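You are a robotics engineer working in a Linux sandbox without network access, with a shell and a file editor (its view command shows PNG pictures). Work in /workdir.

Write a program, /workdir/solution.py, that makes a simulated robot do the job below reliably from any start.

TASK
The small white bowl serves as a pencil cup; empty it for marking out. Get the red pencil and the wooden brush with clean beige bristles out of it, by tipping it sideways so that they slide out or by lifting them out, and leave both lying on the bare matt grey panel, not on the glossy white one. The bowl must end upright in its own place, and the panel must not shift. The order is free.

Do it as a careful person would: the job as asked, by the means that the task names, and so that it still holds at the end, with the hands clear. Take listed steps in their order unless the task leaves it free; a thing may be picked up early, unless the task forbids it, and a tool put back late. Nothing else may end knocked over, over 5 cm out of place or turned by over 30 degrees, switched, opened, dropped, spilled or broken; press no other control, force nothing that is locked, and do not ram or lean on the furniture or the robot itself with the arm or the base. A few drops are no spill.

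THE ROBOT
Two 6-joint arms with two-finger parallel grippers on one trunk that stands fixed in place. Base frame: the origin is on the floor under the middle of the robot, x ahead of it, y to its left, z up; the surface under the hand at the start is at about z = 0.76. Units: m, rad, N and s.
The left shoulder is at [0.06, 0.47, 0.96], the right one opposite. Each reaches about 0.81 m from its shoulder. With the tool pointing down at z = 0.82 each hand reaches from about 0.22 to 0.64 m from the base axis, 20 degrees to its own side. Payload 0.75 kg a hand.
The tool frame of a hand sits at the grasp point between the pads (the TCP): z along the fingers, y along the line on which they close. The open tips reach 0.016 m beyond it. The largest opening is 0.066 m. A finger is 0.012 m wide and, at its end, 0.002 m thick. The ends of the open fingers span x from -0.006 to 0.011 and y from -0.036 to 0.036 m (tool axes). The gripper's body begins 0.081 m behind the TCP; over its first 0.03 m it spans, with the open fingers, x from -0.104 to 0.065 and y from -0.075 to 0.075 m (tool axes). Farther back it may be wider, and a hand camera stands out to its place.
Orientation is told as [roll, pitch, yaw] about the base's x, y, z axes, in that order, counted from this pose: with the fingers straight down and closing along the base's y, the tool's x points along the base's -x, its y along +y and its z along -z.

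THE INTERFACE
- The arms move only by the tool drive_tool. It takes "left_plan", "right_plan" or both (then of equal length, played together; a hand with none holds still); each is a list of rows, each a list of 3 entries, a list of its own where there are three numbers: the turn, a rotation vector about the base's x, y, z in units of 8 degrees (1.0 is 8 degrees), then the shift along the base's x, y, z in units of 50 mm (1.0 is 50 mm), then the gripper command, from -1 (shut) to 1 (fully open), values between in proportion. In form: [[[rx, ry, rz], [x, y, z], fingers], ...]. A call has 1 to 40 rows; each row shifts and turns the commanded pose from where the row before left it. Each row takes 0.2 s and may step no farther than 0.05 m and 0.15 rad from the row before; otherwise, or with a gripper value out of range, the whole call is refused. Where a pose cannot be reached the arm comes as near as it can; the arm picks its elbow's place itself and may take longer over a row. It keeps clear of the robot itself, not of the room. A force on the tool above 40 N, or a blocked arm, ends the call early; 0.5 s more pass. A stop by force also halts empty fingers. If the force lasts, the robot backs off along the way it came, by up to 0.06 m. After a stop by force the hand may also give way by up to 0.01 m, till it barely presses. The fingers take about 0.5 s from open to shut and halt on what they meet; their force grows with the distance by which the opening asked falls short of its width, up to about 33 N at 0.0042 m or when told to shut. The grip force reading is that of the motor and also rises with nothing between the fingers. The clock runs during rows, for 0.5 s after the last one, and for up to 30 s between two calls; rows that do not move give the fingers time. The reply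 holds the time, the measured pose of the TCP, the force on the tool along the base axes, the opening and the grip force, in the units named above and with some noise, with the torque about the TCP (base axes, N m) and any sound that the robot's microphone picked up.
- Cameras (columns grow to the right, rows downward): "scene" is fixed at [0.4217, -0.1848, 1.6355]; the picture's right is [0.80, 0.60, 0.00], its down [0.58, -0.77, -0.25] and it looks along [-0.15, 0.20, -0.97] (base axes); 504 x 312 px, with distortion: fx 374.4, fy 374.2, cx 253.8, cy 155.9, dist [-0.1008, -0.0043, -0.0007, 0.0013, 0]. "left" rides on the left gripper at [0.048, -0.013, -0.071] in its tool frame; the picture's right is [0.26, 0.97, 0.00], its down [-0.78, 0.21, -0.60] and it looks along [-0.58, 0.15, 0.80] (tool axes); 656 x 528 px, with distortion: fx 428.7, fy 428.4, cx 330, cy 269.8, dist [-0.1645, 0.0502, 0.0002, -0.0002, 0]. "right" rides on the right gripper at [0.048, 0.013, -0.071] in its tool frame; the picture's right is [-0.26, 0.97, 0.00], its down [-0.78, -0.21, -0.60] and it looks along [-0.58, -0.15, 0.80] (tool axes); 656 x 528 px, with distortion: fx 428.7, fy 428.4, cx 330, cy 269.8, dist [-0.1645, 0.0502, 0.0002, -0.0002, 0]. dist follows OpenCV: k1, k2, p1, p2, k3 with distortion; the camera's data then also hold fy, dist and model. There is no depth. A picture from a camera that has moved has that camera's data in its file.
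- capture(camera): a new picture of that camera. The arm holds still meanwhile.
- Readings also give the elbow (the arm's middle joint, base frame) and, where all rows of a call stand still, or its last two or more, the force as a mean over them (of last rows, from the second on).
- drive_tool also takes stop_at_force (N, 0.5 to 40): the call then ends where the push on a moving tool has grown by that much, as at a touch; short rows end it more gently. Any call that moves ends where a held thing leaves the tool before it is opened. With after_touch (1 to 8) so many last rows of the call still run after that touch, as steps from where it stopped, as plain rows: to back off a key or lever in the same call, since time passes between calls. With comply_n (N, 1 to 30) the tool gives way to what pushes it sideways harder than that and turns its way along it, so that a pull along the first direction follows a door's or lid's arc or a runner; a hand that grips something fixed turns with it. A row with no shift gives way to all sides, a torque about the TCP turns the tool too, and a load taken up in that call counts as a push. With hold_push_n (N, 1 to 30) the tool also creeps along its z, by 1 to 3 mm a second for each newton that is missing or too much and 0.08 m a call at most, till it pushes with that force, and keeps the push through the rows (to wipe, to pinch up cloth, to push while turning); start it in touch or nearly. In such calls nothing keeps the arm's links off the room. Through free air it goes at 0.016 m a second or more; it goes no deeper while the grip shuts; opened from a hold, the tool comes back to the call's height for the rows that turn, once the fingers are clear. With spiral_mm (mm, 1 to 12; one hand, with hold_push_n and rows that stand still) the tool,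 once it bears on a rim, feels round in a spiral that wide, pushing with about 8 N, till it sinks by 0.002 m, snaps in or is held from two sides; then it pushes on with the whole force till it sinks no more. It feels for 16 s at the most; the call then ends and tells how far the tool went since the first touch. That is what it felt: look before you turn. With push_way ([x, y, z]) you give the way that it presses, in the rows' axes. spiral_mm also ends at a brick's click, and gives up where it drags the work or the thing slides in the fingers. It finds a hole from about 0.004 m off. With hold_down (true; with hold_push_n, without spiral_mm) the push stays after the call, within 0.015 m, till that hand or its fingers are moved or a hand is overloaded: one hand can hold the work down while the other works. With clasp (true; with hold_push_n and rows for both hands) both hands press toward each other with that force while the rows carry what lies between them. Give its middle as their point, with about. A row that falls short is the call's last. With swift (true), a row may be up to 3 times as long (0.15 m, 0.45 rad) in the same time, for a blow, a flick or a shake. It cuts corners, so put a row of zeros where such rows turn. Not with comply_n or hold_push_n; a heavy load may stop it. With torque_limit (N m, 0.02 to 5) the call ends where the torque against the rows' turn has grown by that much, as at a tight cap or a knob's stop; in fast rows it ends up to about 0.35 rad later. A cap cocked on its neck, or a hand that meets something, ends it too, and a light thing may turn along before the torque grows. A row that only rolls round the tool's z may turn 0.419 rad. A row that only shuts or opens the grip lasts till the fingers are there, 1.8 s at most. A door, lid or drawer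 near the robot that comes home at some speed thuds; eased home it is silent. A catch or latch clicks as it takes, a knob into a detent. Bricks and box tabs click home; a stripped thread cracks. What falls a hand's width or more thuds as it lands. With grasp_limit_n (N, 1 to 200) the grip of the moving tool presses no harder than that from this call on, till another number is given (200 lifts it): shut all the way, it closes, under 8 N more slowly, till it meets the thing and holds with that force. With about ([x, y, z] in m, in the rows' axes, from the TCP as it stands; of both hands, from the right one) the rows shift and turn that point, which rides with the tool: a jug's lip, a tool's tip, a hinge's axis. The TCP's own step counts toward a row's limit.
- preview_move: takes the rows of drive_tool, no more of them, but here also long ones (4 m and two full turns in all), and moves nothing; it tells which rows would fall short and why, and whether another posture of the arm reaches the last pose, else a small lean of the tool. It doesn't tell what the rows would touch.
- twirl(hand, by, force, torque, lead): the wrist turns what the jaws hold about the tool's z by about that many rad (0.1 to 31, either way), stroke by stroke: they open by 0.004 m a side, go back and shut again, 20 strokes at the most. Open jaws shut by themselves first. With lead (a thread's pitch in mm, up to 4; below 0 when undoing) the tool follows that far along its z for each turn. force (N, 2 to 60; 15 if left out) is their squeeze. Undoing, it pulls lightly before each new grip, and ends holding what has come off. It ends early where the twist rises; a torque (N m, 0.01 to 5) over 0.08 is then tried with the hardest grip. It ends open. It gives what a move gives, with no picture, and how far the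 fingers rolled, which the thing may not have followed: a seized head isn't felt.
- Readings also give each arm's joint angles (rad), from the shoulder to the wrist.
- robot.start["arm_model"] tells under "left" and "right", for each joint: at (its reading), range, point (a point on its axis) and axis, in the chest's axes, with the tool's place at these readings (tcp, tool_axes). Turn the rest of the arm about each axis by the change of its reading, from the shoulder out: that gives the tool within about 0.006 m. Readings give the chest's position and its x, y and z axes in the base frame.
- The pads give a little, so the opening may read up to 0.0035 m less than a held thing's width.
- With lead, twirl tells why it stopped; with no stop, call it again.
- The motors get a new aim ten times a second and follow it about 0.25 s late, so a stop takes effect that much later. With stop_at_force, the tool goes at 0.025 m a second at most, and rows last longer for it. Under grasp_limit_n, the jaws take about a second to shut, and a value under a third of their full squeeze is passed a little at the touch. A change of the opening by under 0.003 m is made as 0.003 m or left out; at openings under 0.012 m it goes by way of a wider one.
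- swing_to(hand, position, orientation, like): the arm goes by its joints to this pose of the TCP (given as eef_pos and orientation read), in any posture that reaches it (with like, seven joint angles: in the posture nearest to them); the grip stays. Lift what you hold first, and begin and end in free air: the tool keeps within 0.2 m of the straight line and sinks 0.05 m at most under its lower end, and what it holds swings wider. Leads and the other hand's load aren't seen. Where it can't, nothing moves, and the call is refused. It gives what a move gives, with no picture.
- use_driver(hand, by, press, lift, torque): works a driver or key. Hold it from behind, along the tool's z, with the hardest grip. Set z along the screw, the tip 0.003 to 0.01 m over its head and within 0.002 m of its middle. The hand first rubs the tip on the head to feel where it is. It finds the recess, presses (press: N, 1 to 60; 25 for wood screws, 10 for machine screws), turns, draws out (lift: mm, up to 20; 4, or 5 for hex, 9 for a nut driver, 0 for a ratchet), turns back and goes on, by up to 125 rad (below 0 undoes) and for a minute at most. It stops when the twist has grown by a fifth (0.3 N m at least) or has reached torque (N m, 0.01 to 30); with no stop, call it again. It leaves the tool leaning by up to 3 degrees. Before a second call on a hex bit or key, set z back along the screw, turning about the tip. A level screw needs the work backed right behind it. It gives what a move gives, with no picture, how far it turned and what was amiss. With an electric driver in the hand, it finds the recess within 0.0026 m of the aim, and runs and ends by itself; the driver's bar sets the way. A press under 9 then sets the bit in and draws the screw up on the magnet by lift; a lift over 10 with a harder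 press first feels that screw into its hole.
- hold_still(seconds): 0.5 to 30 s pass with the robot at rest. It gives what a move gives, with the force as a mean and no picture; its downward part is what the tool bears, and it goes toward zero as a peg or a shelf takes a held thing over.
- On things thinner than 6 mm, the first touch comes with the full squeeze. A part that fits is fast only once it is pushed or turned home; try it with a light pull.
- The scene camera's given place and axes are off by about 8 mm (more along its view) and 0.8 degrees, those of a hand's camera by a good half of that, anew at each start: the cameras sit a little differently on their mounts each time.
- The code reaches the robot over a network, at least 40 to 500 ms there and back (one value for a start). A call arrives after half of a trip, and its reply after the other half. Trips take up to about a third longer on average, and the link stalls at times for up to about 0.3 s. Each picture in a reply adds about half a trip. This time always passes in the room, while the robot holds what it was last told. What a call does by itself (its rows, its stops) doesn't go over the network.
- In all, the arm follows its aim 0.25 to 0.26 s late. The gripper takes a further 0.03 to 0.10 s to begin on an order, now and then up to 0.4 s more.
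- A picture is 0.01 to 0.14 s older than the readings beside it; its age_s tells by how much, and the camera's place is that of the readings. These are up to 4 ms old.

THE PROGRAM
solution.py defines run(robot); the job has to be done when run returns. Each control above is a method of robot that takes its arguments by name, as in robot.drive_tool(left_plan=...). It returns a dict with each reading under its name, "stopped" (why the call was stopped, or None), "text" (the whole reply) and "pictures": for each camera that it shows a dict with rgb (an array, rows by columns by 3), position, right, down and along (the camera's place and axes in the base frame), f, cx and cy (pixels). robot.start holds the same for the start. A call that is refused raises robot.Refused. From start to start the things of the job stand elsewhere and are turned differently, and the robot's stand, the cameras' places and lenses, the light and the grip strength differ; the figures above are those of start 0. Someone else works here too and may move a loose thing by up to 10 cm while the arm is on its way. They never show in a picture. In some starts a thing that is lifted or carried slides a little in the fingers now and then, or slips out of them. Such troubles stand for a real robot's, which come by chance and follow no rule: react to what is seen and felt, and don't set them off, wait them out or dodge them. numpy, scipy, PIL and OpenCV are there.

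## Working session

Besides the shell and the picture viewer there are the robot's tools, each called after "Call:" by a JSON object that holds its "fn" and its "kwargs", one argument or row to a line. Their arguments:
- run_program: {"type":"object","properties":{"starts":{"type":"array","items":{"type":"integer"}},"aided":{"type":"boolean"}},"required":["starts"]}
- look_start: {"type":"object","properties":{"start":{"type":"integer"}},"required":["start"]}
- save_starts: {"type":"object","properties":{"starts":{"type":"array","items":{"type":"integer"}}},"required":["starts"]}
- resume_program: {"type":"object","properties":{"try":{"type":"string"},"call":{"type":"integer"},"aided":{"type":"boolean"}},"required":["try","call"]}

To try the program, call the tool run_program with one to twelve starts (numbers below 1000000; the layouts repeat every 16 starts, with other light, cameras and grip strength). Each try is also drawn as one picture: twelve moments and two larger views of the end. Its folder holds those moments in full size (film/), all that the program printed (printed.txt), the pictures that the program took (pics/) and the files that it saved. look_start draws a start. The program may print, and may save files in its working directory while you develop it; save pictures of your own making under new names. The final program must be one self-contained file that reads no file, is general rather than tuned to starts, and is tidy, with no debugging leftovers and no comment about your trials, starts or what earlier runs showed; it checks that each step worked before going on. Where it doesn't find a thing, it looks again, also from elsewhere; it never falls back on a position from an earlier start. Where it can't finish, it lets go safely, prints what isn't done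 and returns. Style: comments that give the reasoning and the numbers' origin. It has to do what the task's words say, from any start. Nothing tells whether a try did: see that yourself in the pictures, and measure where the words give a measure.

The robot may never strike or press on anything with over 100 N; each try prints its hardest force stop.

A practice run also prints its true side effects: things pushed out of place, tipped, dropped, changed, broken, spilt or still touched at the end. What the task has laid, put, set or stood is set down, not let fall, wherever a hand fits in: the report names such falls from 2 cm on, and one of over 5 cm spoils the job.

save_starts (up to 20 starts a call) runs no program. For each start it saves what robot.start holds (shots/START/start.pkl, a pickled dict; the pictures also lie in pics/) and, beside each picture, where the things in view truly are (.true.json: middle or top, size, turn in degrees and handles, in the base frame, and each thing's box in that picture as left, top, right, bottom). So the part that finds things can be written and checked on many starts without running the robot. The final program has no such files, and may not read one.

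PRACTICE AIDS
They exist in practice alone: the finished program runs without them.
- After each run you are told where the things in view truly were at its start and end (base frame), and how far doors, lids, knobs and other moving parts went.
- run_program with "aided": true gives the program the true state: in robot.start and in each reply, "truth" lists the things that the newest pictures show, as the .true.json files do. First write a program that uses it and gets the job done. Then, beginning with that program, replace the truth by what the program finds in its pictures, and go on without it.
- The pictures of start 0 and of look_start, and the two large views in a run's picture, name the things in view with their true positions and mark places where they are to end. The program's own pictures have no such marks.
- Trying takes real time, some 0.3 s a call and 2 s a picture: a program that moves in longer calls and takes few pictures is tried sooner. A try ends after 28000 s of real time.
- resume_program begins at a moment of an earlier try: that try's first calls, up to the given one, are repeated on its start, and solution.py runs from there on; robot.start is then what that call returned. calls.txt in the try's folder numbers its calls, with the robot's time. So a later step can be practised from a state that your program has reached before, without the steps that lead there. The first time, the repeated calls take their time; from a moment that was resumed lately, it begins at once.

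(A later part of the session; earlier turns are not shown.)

```bash
cd /workdir && ls -la . src dev runs | head -100 && cat src/a_head.py src/b_see.py
```

```text
.:
total 96
drwxr-xr-x 10 agent agent  4096 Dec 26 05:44 .
drwxr-xr-x 22 root  root   4096 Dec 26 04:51 ..
drwxr-xr-x  2 agent agent  4096 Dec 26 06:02 __pycache__
drwxr-xr-x  2 agent agent  4096 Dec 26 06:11 dev
drwxr-xr-x  2 agent agent  4096 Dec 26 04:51 pics
drwxr-xr-x 19 agent agent  4096 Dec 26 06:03 runs
drwxr-xr-x 58 agent agent  4096 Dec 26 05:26 shots
-rw-r--r--  1 agent agent 56935 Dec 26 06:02 solution.py
drwxr-xr-x  2 agent agent  4096 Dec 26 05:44 src
drwxr-xr-x  3 agent agent  4096 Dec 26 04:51 start0
drwxr-xr-x  2 agent agent  4096 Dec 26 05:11 view

dev:
total 104
drwxr-xr-x  2 agent agent 4096 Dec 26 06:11 .
drwxr-xr-x 10 agent agent 4096 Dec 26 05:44 ..
-rw-r--r--  1 agent agent  689 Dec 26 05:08 an1.py
-rw-r--r--  1 agent agent 3387 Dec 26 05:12 an2.py
-rw-r--r--  1 agent agent 1808 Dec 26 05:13 an3.py
-rw-r--r--  1 agent agent 1071 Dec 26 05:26 an4.py
-rw-r--r--  1 agent agent 1098 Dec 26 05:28 an5.py
-rw-r--r--  1 agent agent 1484 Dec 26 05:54 an6.py
-rw-r--r--  1 agent agent  393 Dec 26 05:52 an7.py
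-rw-r--r--  1 agent agent 1156 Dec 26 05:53 an8.py
-rw-r--r--  1 agent agent  922 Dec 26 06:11 an9.py
-rw-r--r--  1 agent agent  951 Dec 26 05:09 arm0.py
-rwxr-xr-x  1 agent agent  153 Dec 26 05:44 build.sh
-rw-r--r--  1 agent agent 1493 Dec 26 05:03 exp1.py
-rw-r--r--  1 agent agent 1611 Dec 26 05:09 exp2.py
-rw-r--r--  1 agent agent 1476 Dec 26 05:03 kin0.py
-rw-r--r--  1 agent agent  718 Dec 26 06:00 mont.py
-rwxr-xr-x  1 agent agent  151 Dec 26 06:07 nt.sh
-rw-r--r--  1 agent agent 2725 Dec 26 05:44 spy.py
-rw-r--r--  1 agent agent 1581 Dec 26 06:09 t_col.py
-rw-r--r--  1 agent agent  881 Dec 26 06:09 t_dbg.py
-rw-r--r--  1 agent agent 1771 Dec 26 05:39 t_fit.py
-rw-r--r--  1 agent agent 1596 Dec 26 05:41 t_plan.py
-rw-r--r--  1 agent agent  903 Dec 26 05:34 t_scene.py
-rw-r--r--  1 agent agent  844 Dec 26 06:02 t_sight.py
-rw-r--r--  1 agent agent 1401 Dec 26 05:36 t_size.py

runs:
total 76
drwxr-xr-x 19 agent agent 4096 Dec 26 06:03 .
drwxr-xr-x 10 agent agent 4096 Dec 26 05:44 ..
drwxr-xr-x  4 agent agent 4096 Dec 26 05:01 002_start0
drwxr-xr-x  4 agent agent 4096 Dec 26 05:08 003_start0
drwxr-xr-x  4 agent agent 4096 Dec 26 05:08 003_start5
drwxr-xr-x  4 agent agent 4096 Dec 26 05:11 004_start0
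drwxr-xr-x  4 agent agent 4096 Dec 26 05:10 004_start3
drwxr-xr-x  4 agent agent 4096 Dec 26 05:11 004_start5
drwxr-xr-x  4 agent agent 4096 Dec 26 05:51 007_start0
drwxr-xr-x  4 agent agent 4096 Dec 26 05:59 008_start0
drwxr-xr-x  4 agent agent 4096 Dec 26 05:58 008_start1
drwxr-xr-x  4 agent agent 4096 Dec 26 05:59 008_start2
drwxr-xr-x  4 agent agent 4096 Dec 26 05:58 008_start3
drwxr-xr-x  4 agent agent 4096 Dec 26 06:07 009_start0
drwxr-xr-x  4 agent agent 4096 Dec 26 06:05 009_start1
drwxr-xr-x  4 agent agent 4096 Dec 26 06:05 009_start2
drwxr-xr-x  4 agent agent 4096 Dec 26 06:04 009_start4
drwxr-xr-x  4 agent agent 4096 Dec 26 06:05 009_start5
drwxr-xr-x  4 agent agent 4096 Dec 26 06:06 009_start6

src:
total 72
drwxr-xr-x  2 agent agent  4096 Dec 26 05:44 .
drwxr-xr-x 10 agent agent  4096 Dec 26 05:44 ..
-rw-r--r--  1 agent agent  3736 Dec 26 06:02 a_head.py
-rw-r--r--  1 agent agent 14239 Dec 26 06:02 b_see.py
-rw-r--r--  1 agent agent 16885 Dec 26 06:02 c_arm.py
-rw-r--r--  1 agent agent 10160 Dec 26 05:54 d_plan.py
-rw-r--r--  1 agent agent  9190 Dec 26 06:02 e_job.py
"""Lift the red pencil and the clean brush out of the bowl and lay them on the grey panel.

The scene camera says roughly where things are. A hand then measures them with its own camera,
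because only that camera is fixed to the fingers. One thing at a time is taken, carried and set
down, and the bench is surveyed anew after each move, so a slip or a thing that somebody has
shifted merely leads to another round. Units are m, rad and s, in the base frame.
"""
from dataclasses import dataclass, replace
from itertools import product

import cv2
import numpy as np
from scipy import ndimage
from scipy.optimize import least_squares, lsq_linear
from scipy.spatial import cKDTree
from scipy.spatial.transform import Rotation

UP = np.array([0.0, 0.0, 1.0])
FINGERS_DOWN = np.diag([-1.0, 1.0, -1.0])  # tool axes at orientation [0, 0, 0]

# The bench and the things' own sizes; where they stand is always taken from pictures.
TABLE_Z = 0.760
PANEL_Z = TABLE_Z + 0.008
PANEL_HALF = np.array([0.149, 0.191]) / 2
RIM_Z = TABLE_Z + 0.051
BOWL_RADIUS = 0.059
BOWL_WALL = ((0.0, 0.028, 0.046, 0.055, 0.0575), (0.004, 0.004, 0.018, 0.035, 0.049))  # radius, height

# The gripper, from the robot's description.
FULL_OPENING = 0.066
TIP_REACH = 0.016  # the tips end this far beyond the TCP
TIP_HALF_WIDTH = 0.006


class Setback(Exception):
    """A step did not work out; the job goes on from a fresh look at the bench."""


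def unit(v):
    return v / np.linalg.norm(v, axis=-1, keepdims=True)


def wrap(angle, period=2 * np.pi):
    return (angle + period / 2) % period - period / 2


def turn(vector):
    """Rotation matrix of a rotation vector."""
    return cv2.Rodrigues(np.asarray(vector, float))[0]


def turn_vector(matrix):
    return Rotation.from_matrix(matrix).as_rotvec()


def heading(yaw, rise=0.0):
    return np.array([np.cos(yaw) * np.cos(rise), np.sin(yaw) * np.cos(rise), np.sin(rise)])


def axes_along(x):
    """Axes with the given x, a level y and z pointing downward."""
    y = unit(np.cross(x, UP))
    return np.stack([x, y, np.cross(x, y)], axis=-1)


def ramp(value, low, high):
    """0 at low, 1 at high, and in proportion between."""
    return np.clip((value - low) / (high - low), 0.0, 1.0)


@dataclass(frozen=True)
class Kind:
    """The pencil or the brush. Places along it count from its middle toward its blunt end."""
    name: str
    length: float
    thickness: float
    widths: tuple  # places along it, and its widths there
    paint: tuple   # where its long one-coloured part begins and ends

    def width(self, place):
        return np.interp(place, *self.widths)


PENCIL = Kind("pencil", 0.172, 0.0075, ((-0.086, -0.070), (0.002, 0.008)), (-0.073, 0.062))
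BRUSH = Kind("brush", 0.165, 0.008, ((-0.040, -0.025, 0.0, 0.060), (0.017, 0.012, 0.013, 0.019)), (-0.031, 0.0825))
KINDS = (PENCIL, BRUSH)


@dataclass(frozen=True)
class Stick:
    """Where the pencil or the brush is; axis points to its blunt end."""
    kind: Kind
    middle: np.ndarray
    axis: np.ndarray

    def at(self, place):
        return self.middle + np.multiply.outer(place, self.axis)

    def line(self, count=25):
        return self.at(np.linspace(-0.5, 0.5, count) * self.kind.length)


@dataclass(frozen=True)
class Panel:
    """The grey panel's top face; yaw is the direction of its short side."""
    middle: np.ndarray
    yaw: float

    def local(self, points):
        return ((points - self.middle) @ turn(self.yaw * UP))[..., :2]

    def world(self, local):
        return self.middle + local @ turn(self.yaw * UP)[:, :2].T

    def margin(self, points):
        """How far inside the edge the points are, seen from above."""
        return (PANEL_HALF - np.abs(self.local(points))).min(axis=-1)


# ---------------------------------------------------------------------------- seeing

class Picture:
    """A picture, the camera's pose, and its colours as log ratios against the blue mat's."""

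    def __init__(self, data):
        self.lens = np.array([[data["f"], 0, data["cx"]], [0, data["fy"], data["cy"]], [0, 0, 1.0]])
        self.distortion = np.asarray(data["dist"], float)
        self.place = np.array(data["position"], float)
        self.axes = Rotation.from_matrix(np.array([data["right"], data["down"], data["along"]]).T).as_matrix()
        self.tcp = None  # set for a hand's camera

        # The offset of 6 grey levels keeps the grain of dark pixels out of the ratios.
        logs = np.log(cv2.GaussianBlur(data["rgb"].astype(np.float32), (0, 0), 0.8) + 6)
        red, green, blue = np.moveaxis(logs, -1, 0)
        warm, yellow = red - green, green - blue
        # The mat is the least red of the bright things; its colour stands for light and cast.
        bright = green > np.percentile(green, 90) - 0.7
        smooth = cv2.blur(warm, (7, 7))
        mat = bright & (smooth <= np.percentile(smooth[bright], 25))
        self.warm, self.yellow, self.light = (a - np.median(a[mat]) for a in (warm, yellow, green))

        # The robot is black, and its parts always reach in from the picture's border.
        dark = (self.light < -0.65) & (self.warm < 0.3) & (self.yellow < 0.3)
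        labels, _ = ndimage.label(np.pad(ndimage.binary_opening(dark, border_value=1), 1, constant_values=True))
        self.hidden = labels[1:-1, 1:-1] == labels[0, 0]

    def colour(self, kind):
        """How much each pixel looks like the kind's paint. Sun and shade move warm and yellow
        alike, so differences of the two hold in both. Mat 0, bowl and panel 0.1, paint 0.3 and up."""
        if kind is PENCIL:
            return self.warm - self.yellow
        return (self.yellow - 0.5 * self.warm) * (self.warm < 0.55)  # redder is the orange board

    def greyness(self):
        """1 on grey and white things, 0 on the mat and on coloured or dark ones."""
        return (ramp(self.warm - 0.5 * self.yellow, 0.035, 0.085) * ramp(self.light, -1.2, -0.9)
                * ramp(np.maximum(self.warm, self.yellow), 0.45, 0.35))

    def project(self, points):
        """Pixels of points; those behind or far beside the camera land outside the picture."""
        local = (points - self.place) @ self.axes
        x, y = np.moveaxis(local[..., :2] / np.maximum(local[..., 2:], 1e-6), -1, 0)
        k1, k2, p1, p2 = self.distortion[:4]
        r2 = np.minimum(x * x + y * y, 1.5)
        gain = 1 + k1 * r2 + k2 * r2 * r2
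        bent = np.stack([x * gain + 2 * p1 * x * y + p2 * (r2 + 2 * x * x),
                         y * gain + 2 * p2 * x * y + p1 * (r2 + 2 * y * y)], axis=-1)
        return np.where(r2[..., None] < 1.5, bent * np.diag(self.lens)[:2] + self.lens[:2, 2], -99.0)

    def rays(self, pixels):
        """Unit directions in which the pixels look."""
        flat = cv2.undistortPoints(np.asarray(pixels, float).reshape(-1, 1, 2), self.lens, self.distortion)[:, 0]
        return unit(np.c_[flat, np.ones(len(flat))]) @ self.axes.T

    def on_plane(self, pixels, point, normal):
        rays = self.rays(pixels)
        slope = np.minimum(rays @ normal, -0.05)  # rays that miss the plane end far away
        return self.place + rays * (((point - self.place) @ normal) / slope)[:, None]

    def sample(self, image, points, unseen=np.nan):
        """The image's values at a grid of points, and `unseen` where they are out of sight."""
        pixels = self.project(points).astype(np.float32)
        masked = np.where(self.hidden, np.nan, image).astype(np.float32)
        values = cv2.remap(masked, pixels, None, cv2.INTER_LINEAR, borderValue=np.nan)
        return np.where(np.isnan(values), np.float32(unseen), values)


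CELL = 0.002  # of the maps in which things are sought; about a pixel of the scene camera


def grid(z, near=None, reach=0.0):
    """Level grid of points round a place, or over all of the bench that the hands can reach."""
    (x0, y0), (x1, y1) = ((0.10, -0.65), (0.85, 0.65)) if near is None else (near[:2] - reach, near[:2] + reach)
    x, y = np.meshgrid(np.arange(x0, x1, CELL), np.arange(y0, y1, CELL), indexing="ij")
    return np.stack([x, y, np.full_like(x, z)], axis=-1)


def patch_contrast(grey, inside):
    """For each cell of a greyness map: how much greyer it is just inside an outline than just outside.
    `inside` holds the distance inside the outline; the bands leave 3 mm for blur and perspective."""
    inner, outer = (inside > 0.003) & (inside < 0.020), (inside < -0.003) & (inside > -0.012)
    return cv2.filter2D(grey, -1, (inner / inner.sum() - outer / outer.sum()).astype(np.float32))


def kernel_points(reach):
    steps = np.arange(-round(reach / CELL), round(reach / CELL) + 1) * CELL
    return np.stack(np.meshgrid(steps, steps, [0.0], indexing="ij"), axis=-1)[:, :, 0]


def find_bowl(picture, near=None):
    """The middle of the bowl's rim, or None. The bowl is the only round grey patch of its size."""
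    points = grid(RIM_Z, near, 0.12)
    grey = picture.sample(picture.greyness(), points, 0.5)
    score = patch_contrast(grey, BOWL_RADIUS - np.linalg.norm(kernel_points(0.075), axis=-1))
    best = np.unravel_index(score.argmax(), score.shape)
    return points[best] if score[best] > 0.55 else None


def find_panel(picture, near=None):
    """The grey panel, or None. The white panel lies on white paper, so it has no mat round it,
    and the paper is too large to fit the outline on more than two sides."""
    points = grid(PANEL_Z, None if near is None else near.middle, 0.17)
    grey = picture.sample(picture.greyness(), points, 0.5)
    yaws = np.arange(0, 180, 3) if near is None else np.degrees(near.yaw) + np.arange(-12, 13, 3)
    found, highest = None, 0.65 if near is None else 0.25  # a near look may see only a part of it
    for yaw in np.radians(yaws):
        score = patch_contrast(grey, Panel(np.zeros(3), yaw).margin(kernel_points(0.135)))
        if near is not None:
            # What the picture leaves open stays as it was.
            score -= 2.0 * np.linalg.norm(points - near.middle, axis=-1).astype(np.float32)
        best = np.unravel_index(score.argmax(), score.shape)
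        if score[best] > highest:
            found, highest = Panel(points[best], yaw), score[best]
    return found


def panel_edge_rays(picture, panel, reach):
    """Rays to the top face's edge, sought across the expected outline from the inside outward:
    the first sharp change of colour is the edge, whether the mat or the brown side follows."""
    step = 0.5 * np.linalg.norm(panel.middle - picture.place) / picture.lens[0, 0]  # half a pixel
    across = np.arange(-reach, reach, step)
    lines = []
    for axis, sign in product((0, 1), (-1, 1)):
        along = np.arange(0.008 - PANEL_HALF[1 - axis], PANEL_HALF[1 - axis] - 0.008, 0.001)
        pair = np.meshgrid(sign * (PANEL_HALF[axis] + across), along[:len(along) // 4 * 4])
        lines.append(panel.world(np.stack(pair[::1 - 2 * axis], axis=-1)))
    points = np.concatenate(lines)
    # Four neighbouring lines are averaged against the grain; chroma changes less than light does.
    change = 0.0
    for image, weight in ((picture.warm, 1.0), (picture.yellow, 0.6), (picture.light, 0.25)):
        values = picture.sample(image, points).reshape(-1, 4, len(across)).mean(axis=1)
        change = change + (weight * ndimage.gaussian_filter1d(values, 1.5, axis=1, order=1)) ** 2
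    change = np.sqrt(change)
    points = points.reshape(-1, 4, len(across), 3).mean(axis=1)
    rays = []
    for profile, line in zip(change, points):
        if np.isnan(profile).any() or profile.max() < 0.006:
            continue
        peak = np.argmax(profile > max(0.006, 0.35 * profile.max()))
        while peak + 1 < len(profile) and profile[peak + 1] > profile[peak]:
            peak += 1
        rays.append(line[peak] - picture.place)
    return unit(np.reshape(rays, (-1, 3)))


@dataclass(frozen=True)
class Sighting:
    """A long patch of paint in a picture: its centre line's two ends, laid on an assumed plane."""
    picture: Picture
    ends: np.ndarray
    whole: tuple  # for each end: is it the paint's own end, and not cut off by a finger or the border
    width: float

    def reversed(self):
        return replace(self, ends=self.ends[::-1], whole=self.whole[::-1])

    @property
    def length(self):
        return np.linalg.norm(self.ends[1] - self.ends[0])

    @property
    def axis(self):
        return unit(self.ends[1] - self.ends[0])


def sightings(picture, kind, point, normal):
    """All patches with the kind's colour and about its width, measured on the given plane."""
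    colour = np.where(picture.hidden, 0, picture.colour(kind))
    cut = ndimage.binary_dilation(picture.hidden, iterations=4, border_value=1)
    labels, _ = ndimage.label(colour > 0.17, np.ones((3, 3)))
    found = []
    for label, box in enumerate(ndimage.find_objects(labels), 1):
        patch = labels[box] == label
        if patch.sum() < 30:
            continue
        # The outline lies where the colour has fallen to half; this also sheds reflections.
        parts, _ = ndimage.label(patch & (colour[box] > 0.5 * np.percentile(colour[box][patch], 85)), np.ones((3, 3)))
        rows, columns = np.nonzero(parts == np.bincount(parts[parts > 0]).argmax())
        rows, columns = rows + box[0].start, columns + box[1].start
        if len(rows) >= 30:
            points = picture.on_plane(np.c_[columns, rows], point, normal)
            found.append(centre_line(picture, points, cut[rows, columns], normal))
    widest = max(kind.widths[1])
    return [s for s in found if s and 0.3 * widest < s.width < 1.3 * widest + 0.004]


def centre_line(picture, points, cut, normal):
    """Fits a line through the middles of a patch's slices. It leaves out those that are cut off,
    and those that bulge because something of the same colour lies behind."""
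    origin, count = np.median(points, axis=0), 20
    core = points[np.linalg.norm(points - origin, axis=1) < 0.05]
    if len(core) < 20:
        return None
    axis = np.linalg.svd(core - core.mean(axis=0), full_matrices=False)[2][0]
    side = np.cross(normal, axis)
    along, across = (points - origin) @ axis, (points - origin) @ side
    slices = ((along - along.min()) / (np.ptp(along) + 1e-9) * count).astype(int) == np.arange(count)[:, None]
    slices = slices[slices.any(axis=1)]
    if not 0.03 < np.ptp(along) < 0.25 or len(slices) < 8:
        return None
    bounds = np.array([np.percentile(across[s], (1, 99)) for s in slices])
    places, middles, widths = np.array([along[s].mean() for s in slices]), bounds.mean(axis=1), np.ptp(bounds, axis=1)
    pixel = np.linalg.norm(origin - picture.place) / picture.lens[0, 0]
    sound = ~(slices & cut).any(axis=1) & (widths < 1.3 * np.median(widths) + 2 * pixel)
    used = np.flatnonzero(sound[1:-1]) + 1
    if len(used) < 5:
        return None
    line = np.array([0.0, np.median(middles[used])])
    for _ in range(4):
        errors = np.abs(np.polyval(line, places) - middles)
        line = np.polyfit(places[used], middles[used], 1, w=1 / (errors[used] + np.median(errors[used]) + 1e-5))
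    sound &= errors < 0.002 + 1.5 * pixel
    limits = np.array([along.min(), along.max()])
    ends = origin + np.outer(limits, axis) + np.outer(np.polyval(line, limits), side)
    return Sighting(picture, ends, (sound[:2].all(), sound[-2:].all()), np.median(widths[used]))


def end_mark(sighting, kind):
    """How clearly a second patch of the colour follows beyond a metal ferrule at the sighting's end:
    the pencil's eraser, or beige bristles. Slats and the brush that is white with glue have none."""
    beyond = np.arange(0.003, 0.045 if kind is BRUSH else 0.025, 0.001)
    points = sighting.ends[1] + np.outer(beyond, sighting.axis)
    colour = sighting.picture.sample(sighting.picture.colour(kind), points[None], 0.0)[0]
    return np.minimum(colour - 0.05, colour - np.minimum.accumulate(colour)).max()


def find_stick(picture, kind, bowl):
    """A first estimate of the pencil or the brush anywhere in a picture, or None."""
    full = kind.paint[1] - kind.paint[0]
    found = []
    for z in (RIM_Z, PANEL_Z):
        for sighting in sightings(picture, kind, z * UP, UP):
            from_bowl = np.linalg.norm((np.linspace(*sighting.ends, 9) - bowl)[:, :2], axis=1)
            in_bowl = from_bowl.min() < BOWL_RADIUS - 0.01
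            if in_bowl != (z == RIM_Z) or not all(sighting.whole) or not 0.7 < sighting.length / full < 1.25:
                continue
            sighting = max(sighting, sighting.reversed(), key=lambda s: end_mark(s, kind))
            if kind is BRUSH and end_mark(sighting, kind) < 0.06:
                continue
            axis = sighting.axis if kind is PENCIL else -sighting.axis
            stick = Stick(kind, sighting.ends.mean(axis=0) - np.mean(kind.paint) * axis, axis)
            if in_bowl:
                # With one end in the bowl it leans on the rim: 35 mm of rise over 95 mm of run.
                inside = np.linalg.norm((stick.line(2) - bowl)[:, :2], axis=1) < BOWL_RADIUS
                stick = replace(stick, axis=unit(axis + 0.37 * (int(inside[0]) - int(inside[1])) * UP))
            found.append((abs(sighting.length / full - 1) - in_bowl, stick))
    return min(found, key=lambda pair: pair[0])[1] if found else None


def sight_stick(picture, guess):
    """The sighting that goes with an estimate, ordered toward the blunt end, or None."""
    kind, frame = guess.kind, axes_along(guess.axis)
    found = []
    for sighting in sightings(picture, kind, guess.middle, -frame[:, 2]):
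        sighting = sighting if sighting.axis @ guess.axis > 0 else sighting.reversed()
        along, across, _ = (sighting.ends.mean(axis=0) - guess.at(np.mean(kind.paint))) @ frame
        # The scene camera and the arm's readings together are off by up to 35 mm.
        if abs(across) < 0.04 and abs(along) < 0.06 and sighting.axis @ guess.axis > 0.9:
            found.append(sighting)
    return max(found, key=lambda s: s.length, default=None)
```

```bash
cd /workdir && cat src/c_arm.py
```

```text
# ---------------------------------------------------------------------------- moving

JOINTS = [0, 1, 3, 4, 5, 6]  # the third of the seven readings is a fixed joint
# A joint rests off its command by its sag under the arm's weight, and trails it by its friction
# in the way that it last turned. At the shoulder a reversal makes 0.045 rad, or 2 cm at the hand.
SAG = np.array([0.0, 0.0275, 0.006, 0.001, 0.001, -0.001])
FRICTION = np.array([0.0025, 0.0225, 0.007, 0.003, 0.003, 0.005])


class Arm:
    """One arm with its gripper and camera.

    Poses given to and taken from it are true ones as far as is known: `error` holds the shift and
    the turn about the TCP by which the hand lies off its readings, as found from the panel.
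    """

    def __init__(self, robot, side):
        self.robot, self.side = robot, side
        start = robot.start
        model, chest = start["arm_model"][side], np.array(start["chest position"])
        self.zero = np.array(model["at"])[JOINTS]
        self.limits = np.array(model["range"])[JOINTS]
        self.pivots = np.array(model["point"])[JOINTS] + chest
        self.hinges = unit(np.array(model["axis"])[JOINTS])
        self.zero_tcp = np.array(model["tcp"]) + chest
        self.zero_axes = Rotation.from_matrix(np.array(model["tool_axes"]).T).as_matrix()
        self.shoulder, elbow, wrist = self.pivots[[1, 2, 4]]
        self.links = np.linalg.norm([elbow - self.shoulder, wrist - elbow, self.zero_tcp - wrist], axis=1)
        # The elbow stays bent by 0.45 rad: a straighter arm no longer follows small steps.
        self.span = self.links[:2].sum() * np.cos(0.45 / 2)

        self.error, self.levelled = np.zeros(6), False
        self.opening = FULL_OPENING
        self.read(start)
        self.command = self.read_tcp, self.read_axes
        self.in_step = False  # is the robot's own command known exactly?
        self.sag, self.way = SAG, np.ones(6)

        camera = Picture(start["pictures"][side])
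        self.mount = (camera.place - self.read_tcp) @ self.read_axes
        self.mount_axes = self.read_axes.T @ camera.axes
        self.mount_shift = np.zeros(3)
        self.finger_mask = camera.hidden

    def read(self, reply):
        self.joints = np.array(reply[self.side + "_joint angles"])[JOINTS]
        self.read_tcp = np.array(reply[self.side + "_eef_pos"])
        self.read_axes = Rotation.from_euler("xyz", reply[self.side + "_orientation"]).as_matrix() @ FINGERS_DOWN
        self.grip_width = reply[self.side + "_grip_width"]

    @property
    def tcp(self):
        return self.read_tcp + self.error[:3]

    @property
    def axes(self):
        return turn(self.error[3:]) @ self.read_axes

    def forward(self, joints):
        """TCP, tool axes and Jacobian at these joint angles."""
        rotation, shift, hinges, pivots = np.eye(3), np.zeros(3), [], []
        for hinge, pivot, angle in zip(self.hinges, self.pivots, joints - self.zero):
            hinges.append(rotation @ hinge)
            pivots.append(rotation @ pivot + shift)
            step = turn(hinge * angle)
            rotation, shift = rotation @ step, shift + rotation @ (pivot - step @ pivot)
        tcp = rotation @ self.zero_tcp + shift
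        return tcp, rotation @ self.zero_axes, np.hstack([np.cross(hinges, tcp - pivots), hinges]).T

    def inverse(self, tcp, axes, joints):
        """Joint angles for a pose, in the posture of the given ones."""
        for _ in range(60):
            at, turned, jacobian = self.forward(joints)
            miss = np.r_[tcp - at, turn_vector(axes @ turned.T)]
            if np.abs(miss).max() < 2e-5:
                return joints
            step = np.linalg.solve(jacobian.T @ jacobian + 1e-5 * np.eye(6), jacobian.T @ miss)
            joints = np.clip(joints + step / max(1.0, np.abs(step).max() / 0.2), *self.limits.T)
        raise Setback(f"the {self.side} arm cannot reach {np.round(tcp, 2)}")

    def as_read(self, tcp, axes):
        return tcp - self.error[:3], turn(-self.error[3:]) @ axes

    def wrist(self, tcp, axes):
        """The wrist's place, from the shoulder, for one pose or many."""
        tcp, axes = self.as_read(tcp, axes)
        return tcp - self.links[2] * axes[..., 2] - self.shoulder

    def twist(self, tcp, axes):
        """Splits a pose's turn into the fingers' lean from the vertical and the roll about them,
        counted from the arm's own direction, as the last joint counts it."""
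        wrist = self.wrist(tcp, axes)
        x, z = axes[..., 0], axes[..., 2]
        upright_x = x - (z - UP) * (-x[..., 2:] / (1 - z[..., 2:]))
        roll = wrap(np.arctan2(-upright_x[..., 1], -upright_x[..., 0]) - np.arctan2(wrist[..., 1], wrist[..., 0]))
        return z[..., :2], roll

    def reaches(self, tcp, axes, spare=0.0):
        """Whether the arm takes these poses well: not stretched, folded or near a singular wrist."""
        wrist = self.wrist(tcp, axes)
        distance = np.linalg.norm(wrist, axis=-1)
        slope = np.arcsin(wrist[..., 2] / distance) - np.arccos(np.minimum(distance / self.links[:2].sum(), 1))
        forearm = unit(wrist * [1, 1, 0]) * np.cos(slope)[..., None] + UP * np.sin(slope)[..., None]
        bend = (forearm * axes[..., 2]).sum(axis=-1)
        return ((0.27 < distance) & (distance < self.span - spare) & (-0.4 < bend) & (bend < 0.88)
                & (np.abs(self.twist(tcp, axes)[1]) < 2.6))

    def within_reach(self, tcp, axes):
        """The TCP, drawn level toward the shoulder as far as the arm's length demands."""
        wrist = self.wrist(tcp, axes)
        excess = np.linalg.norm(wrist[:2]) - np.sqrt(max(self.span ** 2 - wrist[2] ** 2, 0.0))
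        return tcp - max(excess, 0.0) * unit(wrist * [1, 1, 0])

    def path(self, start, goal, pace):
        """Poses along a straight line. The hand turns the way round that its last joint allows."""
        (lean0, roll0), (lean1, roll1) = self.twist(*start), self.twist(*goal)
        yaw0, yaw1 = (roll + np.arctan2(*self.wrist(*pose)[1::-1]) for roll, pose in ((roll0, start), (roll1, goal)))
        angle = abs(yaw1 - yaw0) + np.linalg.norm(lean1 - lean0)
        count = int(max(np.linalg.norm(goal[0] - start[0]) / pace, angle / (5 * pace))) + 1
        for share in np.arange(1, count + 1) / count:
            lean = lean0 + share * (lean1 - lean0)
            tilt = turn(np.array([lean[1], -lean[0], 0.0]) / np.sinc(np.arcsin(np.linalg.norm(lean)) / np.pi))
            yield start[0] + share * (goal[0] - start[0]), tilt @ turn((yaw0 + share * (yaw1 - yaw0)) * UP) @ FINGERS_DOWN

    def move(self, *poses, pace=0.022, fine=False):
        """Goes through the poses, by `pace` per row, with each joint's sag and friction added to the
        command. A fine move is a short one, for which the sag just measured still holds."""
        rows, joints, before = [], self.joints, self.joints
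        sag, way, command = self.sag if fine else SAG, self.way, self.command
        for start, goal in zip(((self.tcp, self.axes),) + poses, poses):
            for pose in self.path(start, goal, pace):
                stations = [joints, self.inverse(*self.as_read(*pose), joints)]
                joints = stations[1]
                turning = np.abs(joints - before) > 0.003  # less is within the encoders' steps
                shoulder, way = way[1], np.where(turning, np.sign(joints - before), way)
                before = np.where(turning, joints, before)
                # The shoulder takes up its slack in a row of its own, or the other joints would run ahead.
                for station in stations[int(way[1] == shoulder):]:
                    aim = self.forward(station - sag + way * FRICTION)[:2]
                    rows += self.rows(command, aim)
                    command = aim
        self.drive(rows + 2 * fine * self.rows(command, command))
        self.command, self.way, self.sag = command, way, sag + self.joints - joints

    def approach(self, tcp, axes, direction, stops):
        """Comes down to a pose along a direction, halting at these distances before it. Each leg makes
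        up for what the last one left over. The shoulder does not reverse, as that would spoil it;
        the hand rather leans a trifle: a degree counts as a millimetre."""
        weights = np.array([1.0, 1.0, 1.0, 0.06, 0.06, 0.06])
        for distance in stops:
            goal, goal_axes = self.as_read(tcp - distance * direction, axes)
            joints = self.joints
            for _ in range(3):
                at, turned, jacobian = self.forward(joints)
                miss = np.r_[goal - at, turn_vector(goal_axes @ turned.T)] + jacobian @ (joints - self.joints)
                joints = self.joints + lsq_linear(np.vstack([jacobian * weights[:, None], 0.005 * np.eye(6)]),
                                                  np.r_[miss * weights, np.zeros(6)], ([-1, 0, -1, -1, -1, -1], 1)).x
            at, turned, _ = self.forward(joints)
            self.move((at + self.error[:3], turn(self.error[3:]) @ turned), pace=0.008, fine=True)

    def rows(self, start, goal):
        rotation, shift = turn_vector(goal[1] @ start[1].T), goal[0] - start[0]
        count = int(max(np.linalg.norm(rotation) / 0.145, np.linalg.norm(shift) / 0.048)) + 1
        return [[(rotation / count / np.radians(8)).tolist(), (shift / count / 0.05).tolist(),
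                 2 * self.opening / FULL_OPENING - 1]] * count

    def drive(self, rows):
        for first in range(0, len(rows), 40):
            reply = self.robot.drive_tool(**{self.side + "_plan": rows[first:first + 40]})
            self.read(reply)
            if reply["stopped"]:
                # A stop leaves the command about where the hand is.
                self.command, self.in_step = (self.read_tcp, self.read_axes), False
                self.sag = self.way * FRICTION
                raise Setback(f"the {self.side} arm stopped: {reply['stopped']}")

    def grip(self, opening):
        self.opening = opening
        self.drive(self.rows(self.command, self.command))

    def park(self):
        """Ahead of its own shoulder and high up, the hand is clear of the work and of the scene camera's
        view. Rows only add to a command that is not told; a swing to the same place makes it known."""
        place = self.shoulder + [0.25, 0.0, 0.04]
        if np.linalg.norm(self.read_tcp - place) > 0.04 or self.opening < FULL_OPENING:
            self.opening = FULL_OPENING
            self.move((place + self.error[:3], turn(self.error[3:]) @ FINGERS_DOWN), pace=0.03)
        if not self.in_step:
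            reply = self.robot.swing_to(hand=self.side, position=place.tolist(), orientation=[0.0, 0.0, 0.0],
                                        like=np.insert(self.joints, 2, 0.0).tolist())
            self.read(reply)
            self.command, self.in_step = (place, FINGERS_DOWN), not reply["stopped"]

    def rise(self, height):
        if self.tcp[2] < height:
            self.move((self.within_reach(np.r_[self.tcp[:2], height], self.axes), self.axes))

    def look(self):
        """A picture from the hand, with the best estimate of the camera's true pose."""
        picture = Picture(self.robot.capture(camera=self.side)["pictures"][self.side])
        self.read_axes = picture.axes @ self.mount_axes.T
        self.read_tcp = picture.place - self.read_axes @ self.mount
        if self.opening == FULL_OPENING:
            self.finger_mask = self.finger_mask & picture.hidden
            self.align_camera(picture)
        picture.tcp = self.tcp
        picture.place = self.tcp + self.axes @ (self.mount + self.mount_shift)
        picture.axes = self.axes @ self.mount_axes
        return picture

    def align_camera(self, picture):
        """The camera sits up to a centimetre off its given place. The two fingertips' corners are
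        known points of the hand, so their pixels tell by how much. Dark things behind the fingers
        drop out of the mask, since it keeps only what is dark in every picture."""
        corners = np.array([[TIP_HALF_WIDTH, side * FULL_OPENING / 2, TIP_REACH] for side in (-1, 1)])

        def pixels(points, shift=0.0):
            return picture.project(self.read_tcp + (points - shift) @ self.read_axes.T)

        rows, columns = np.nonzero(ndimage.binary_opening(self.finger_mask, iterations=2))
        dark, seen = np.c_[columns, rows], []
        for corner in corners:
            expected = pixels(corner)
            outward = unit(pixels(corner + [0.001, -0.001 * np.sign(corner[1]), 0.0]) - expected)
            near = dark[np.linalg.norm(dark - expected, axis=1) < 90]
            if len(near) < 100:
                return
            seen.append(near[np.argsort(near @ outward)[-3:]].mean(axis=0) + 1.5 * outward)
        fit = least_squares(lambda shift: (pixels(corners, shift) - seen).ravel(), np.zeros(3), x_scale=0.01)
        if np.abs(fit.fun).max() < 5 and np.linalg.norm(fit.x) < 0.025:
            self.mount_shift = fit.x


# ---------------------------------------------------------------------------- measuring

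def shifted_rays(picture, rays, error):
    """A hand camera's place and rays if the hand lay off by `error` (shift, turn about the TCP)."""
    rotation = turn(error[3:])
    return picture.tcp + error[:3] + rotation @ (picture.place - picture.tcp), rays @ rotation.T


def measure_panel(arm, picture, guess):
    """Fits the panel to its edges in a hand's picture, or returns None. As the panel is level and its
    size known, the edges also tell the hand's true height and lean, which go into arm.error."""
    found = find_panel(picture, guess)
    if found is None:
        return None
    # Readings are off by millimetres and degrees at first, and then drift a little with posture.
    spread = np.array([0.002, 0.012, 0.012] if arm.levelled else [0.006, 0.06, 0.06])

    def unpack(x):
        return Panel(found.middle + [x[0], x[1], 0.0], found.yaw + x[2]), np.r_[0.0, 0.0, x[3:], 0.0]

    def misses(x, rays):
        panel, error = unpack(x)
        place, rays = shifted_rays(picture, rays, error)
        ranges = (PANEL_Z - place[2]) / rays[:, 2]
        return panel.margin(place + rays * ranges[:, None]) / ranges * picture.lens[0, 0]

    x, rays = np.zeros(6), panel_edge_rays(picture, found, 0.014)
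    if len(rays) < 20:
        return None
    for pixels in (10.0, 3.0, 1.0):
        # Edge points far off the outline (a thing lying across it, a shadow) lose their weight.
        fit = least_squares(lambda x: np.r_[np.arcsinh(misses(x, rays) / pixels) * 0.7, x / np.r_[0.01, 0.01, 0.06, spread]],
                            x, x_scale=0.01)
        x = fit.x
    if (np.abs(misses(x, rays)) < 2).sum() < max(20, 0.5 * len(rays)):
        return None
    panel, error = unpack(x)
    arm.error[2] += error[2]
    arm.error[3:] = turn_vector(turn(error[3:]) @ turn(arm.error[3:]))
    return panel


def measure_stick(seen, guess):
    """Fits a stick to its sightings from several places of one hand. Depth comes from the parallax
    and from the paint's known length. The result holds for the hand as it stood at the last one.
    Returns the stick and the misfit, which is large if it has moved between the pictures."""
    kind = guess.kind
    yaw, rise = np.arctan2(guess.axis[1], guess.axis[0]), np.arcsin(guess.axis[2])
    rays = [unit(s.ends - s.picture.place) for s in seen]
    last = seen[-1].picture.tcp

    def unpack(x):
        return Stick(kind, guess.middle + x[:3], heading(yaw + x[3], rise + x[4]))

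    def misses(x):
        stick, errors = unpack(x), np.r_[x[6:], np.zeros(6)].reshape(-1, 6)
        # The hand's way between two pictures is read with the arm's unknown yaw, x[5].
        result = [x[:6] / [0.03, 0.03, 0.02, 0.2, 0.3, 0.05], (errors / ([0.0007] * 3 + [0.003] * 3)).ravel()]
        for sighting, pair, error in zip(seen, rays, errors):
            swing = np.r_[np.cross(x[5] * UP, sighting.picture.tcp - last), np.zeros(3)]
            place, pair = shifted_rays(sighting.picture, pair, error + swing)
            for ray, whole, paint, outward in zip(pair, sighting.whole, kind.paint, (-1, 1)):
                normal, cosine = unit(np.cross(ray, stick.axis)), ray @ stick.axis
                gap = place - stick.middle
                along = (gap @ stick.axis - cosine * (gap @ ray)) / (1 - cosine ** 2)
                # Seen aslant, paint on the upper side seems to end farther from the camera.
                slant = 0.5 * kind.thickness * cosine / np.sqrt(1 - cosine ** 2)
                slant *= outward * cosine > 0 or (kind is BRUSH and outward > 0) * -0.5
                result.append([gap @ normal / 0.0004, whole * 1.5 * np.arcsinh((along - slant - paint) / 0.002)])
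        return np.concatenate(result)

    fit = least_squares(misses, np.zeros(6 * len(seen)), x_scale=0.01)
    return unpack(fit.x), np.sqrt(2 * fit.cost)
```

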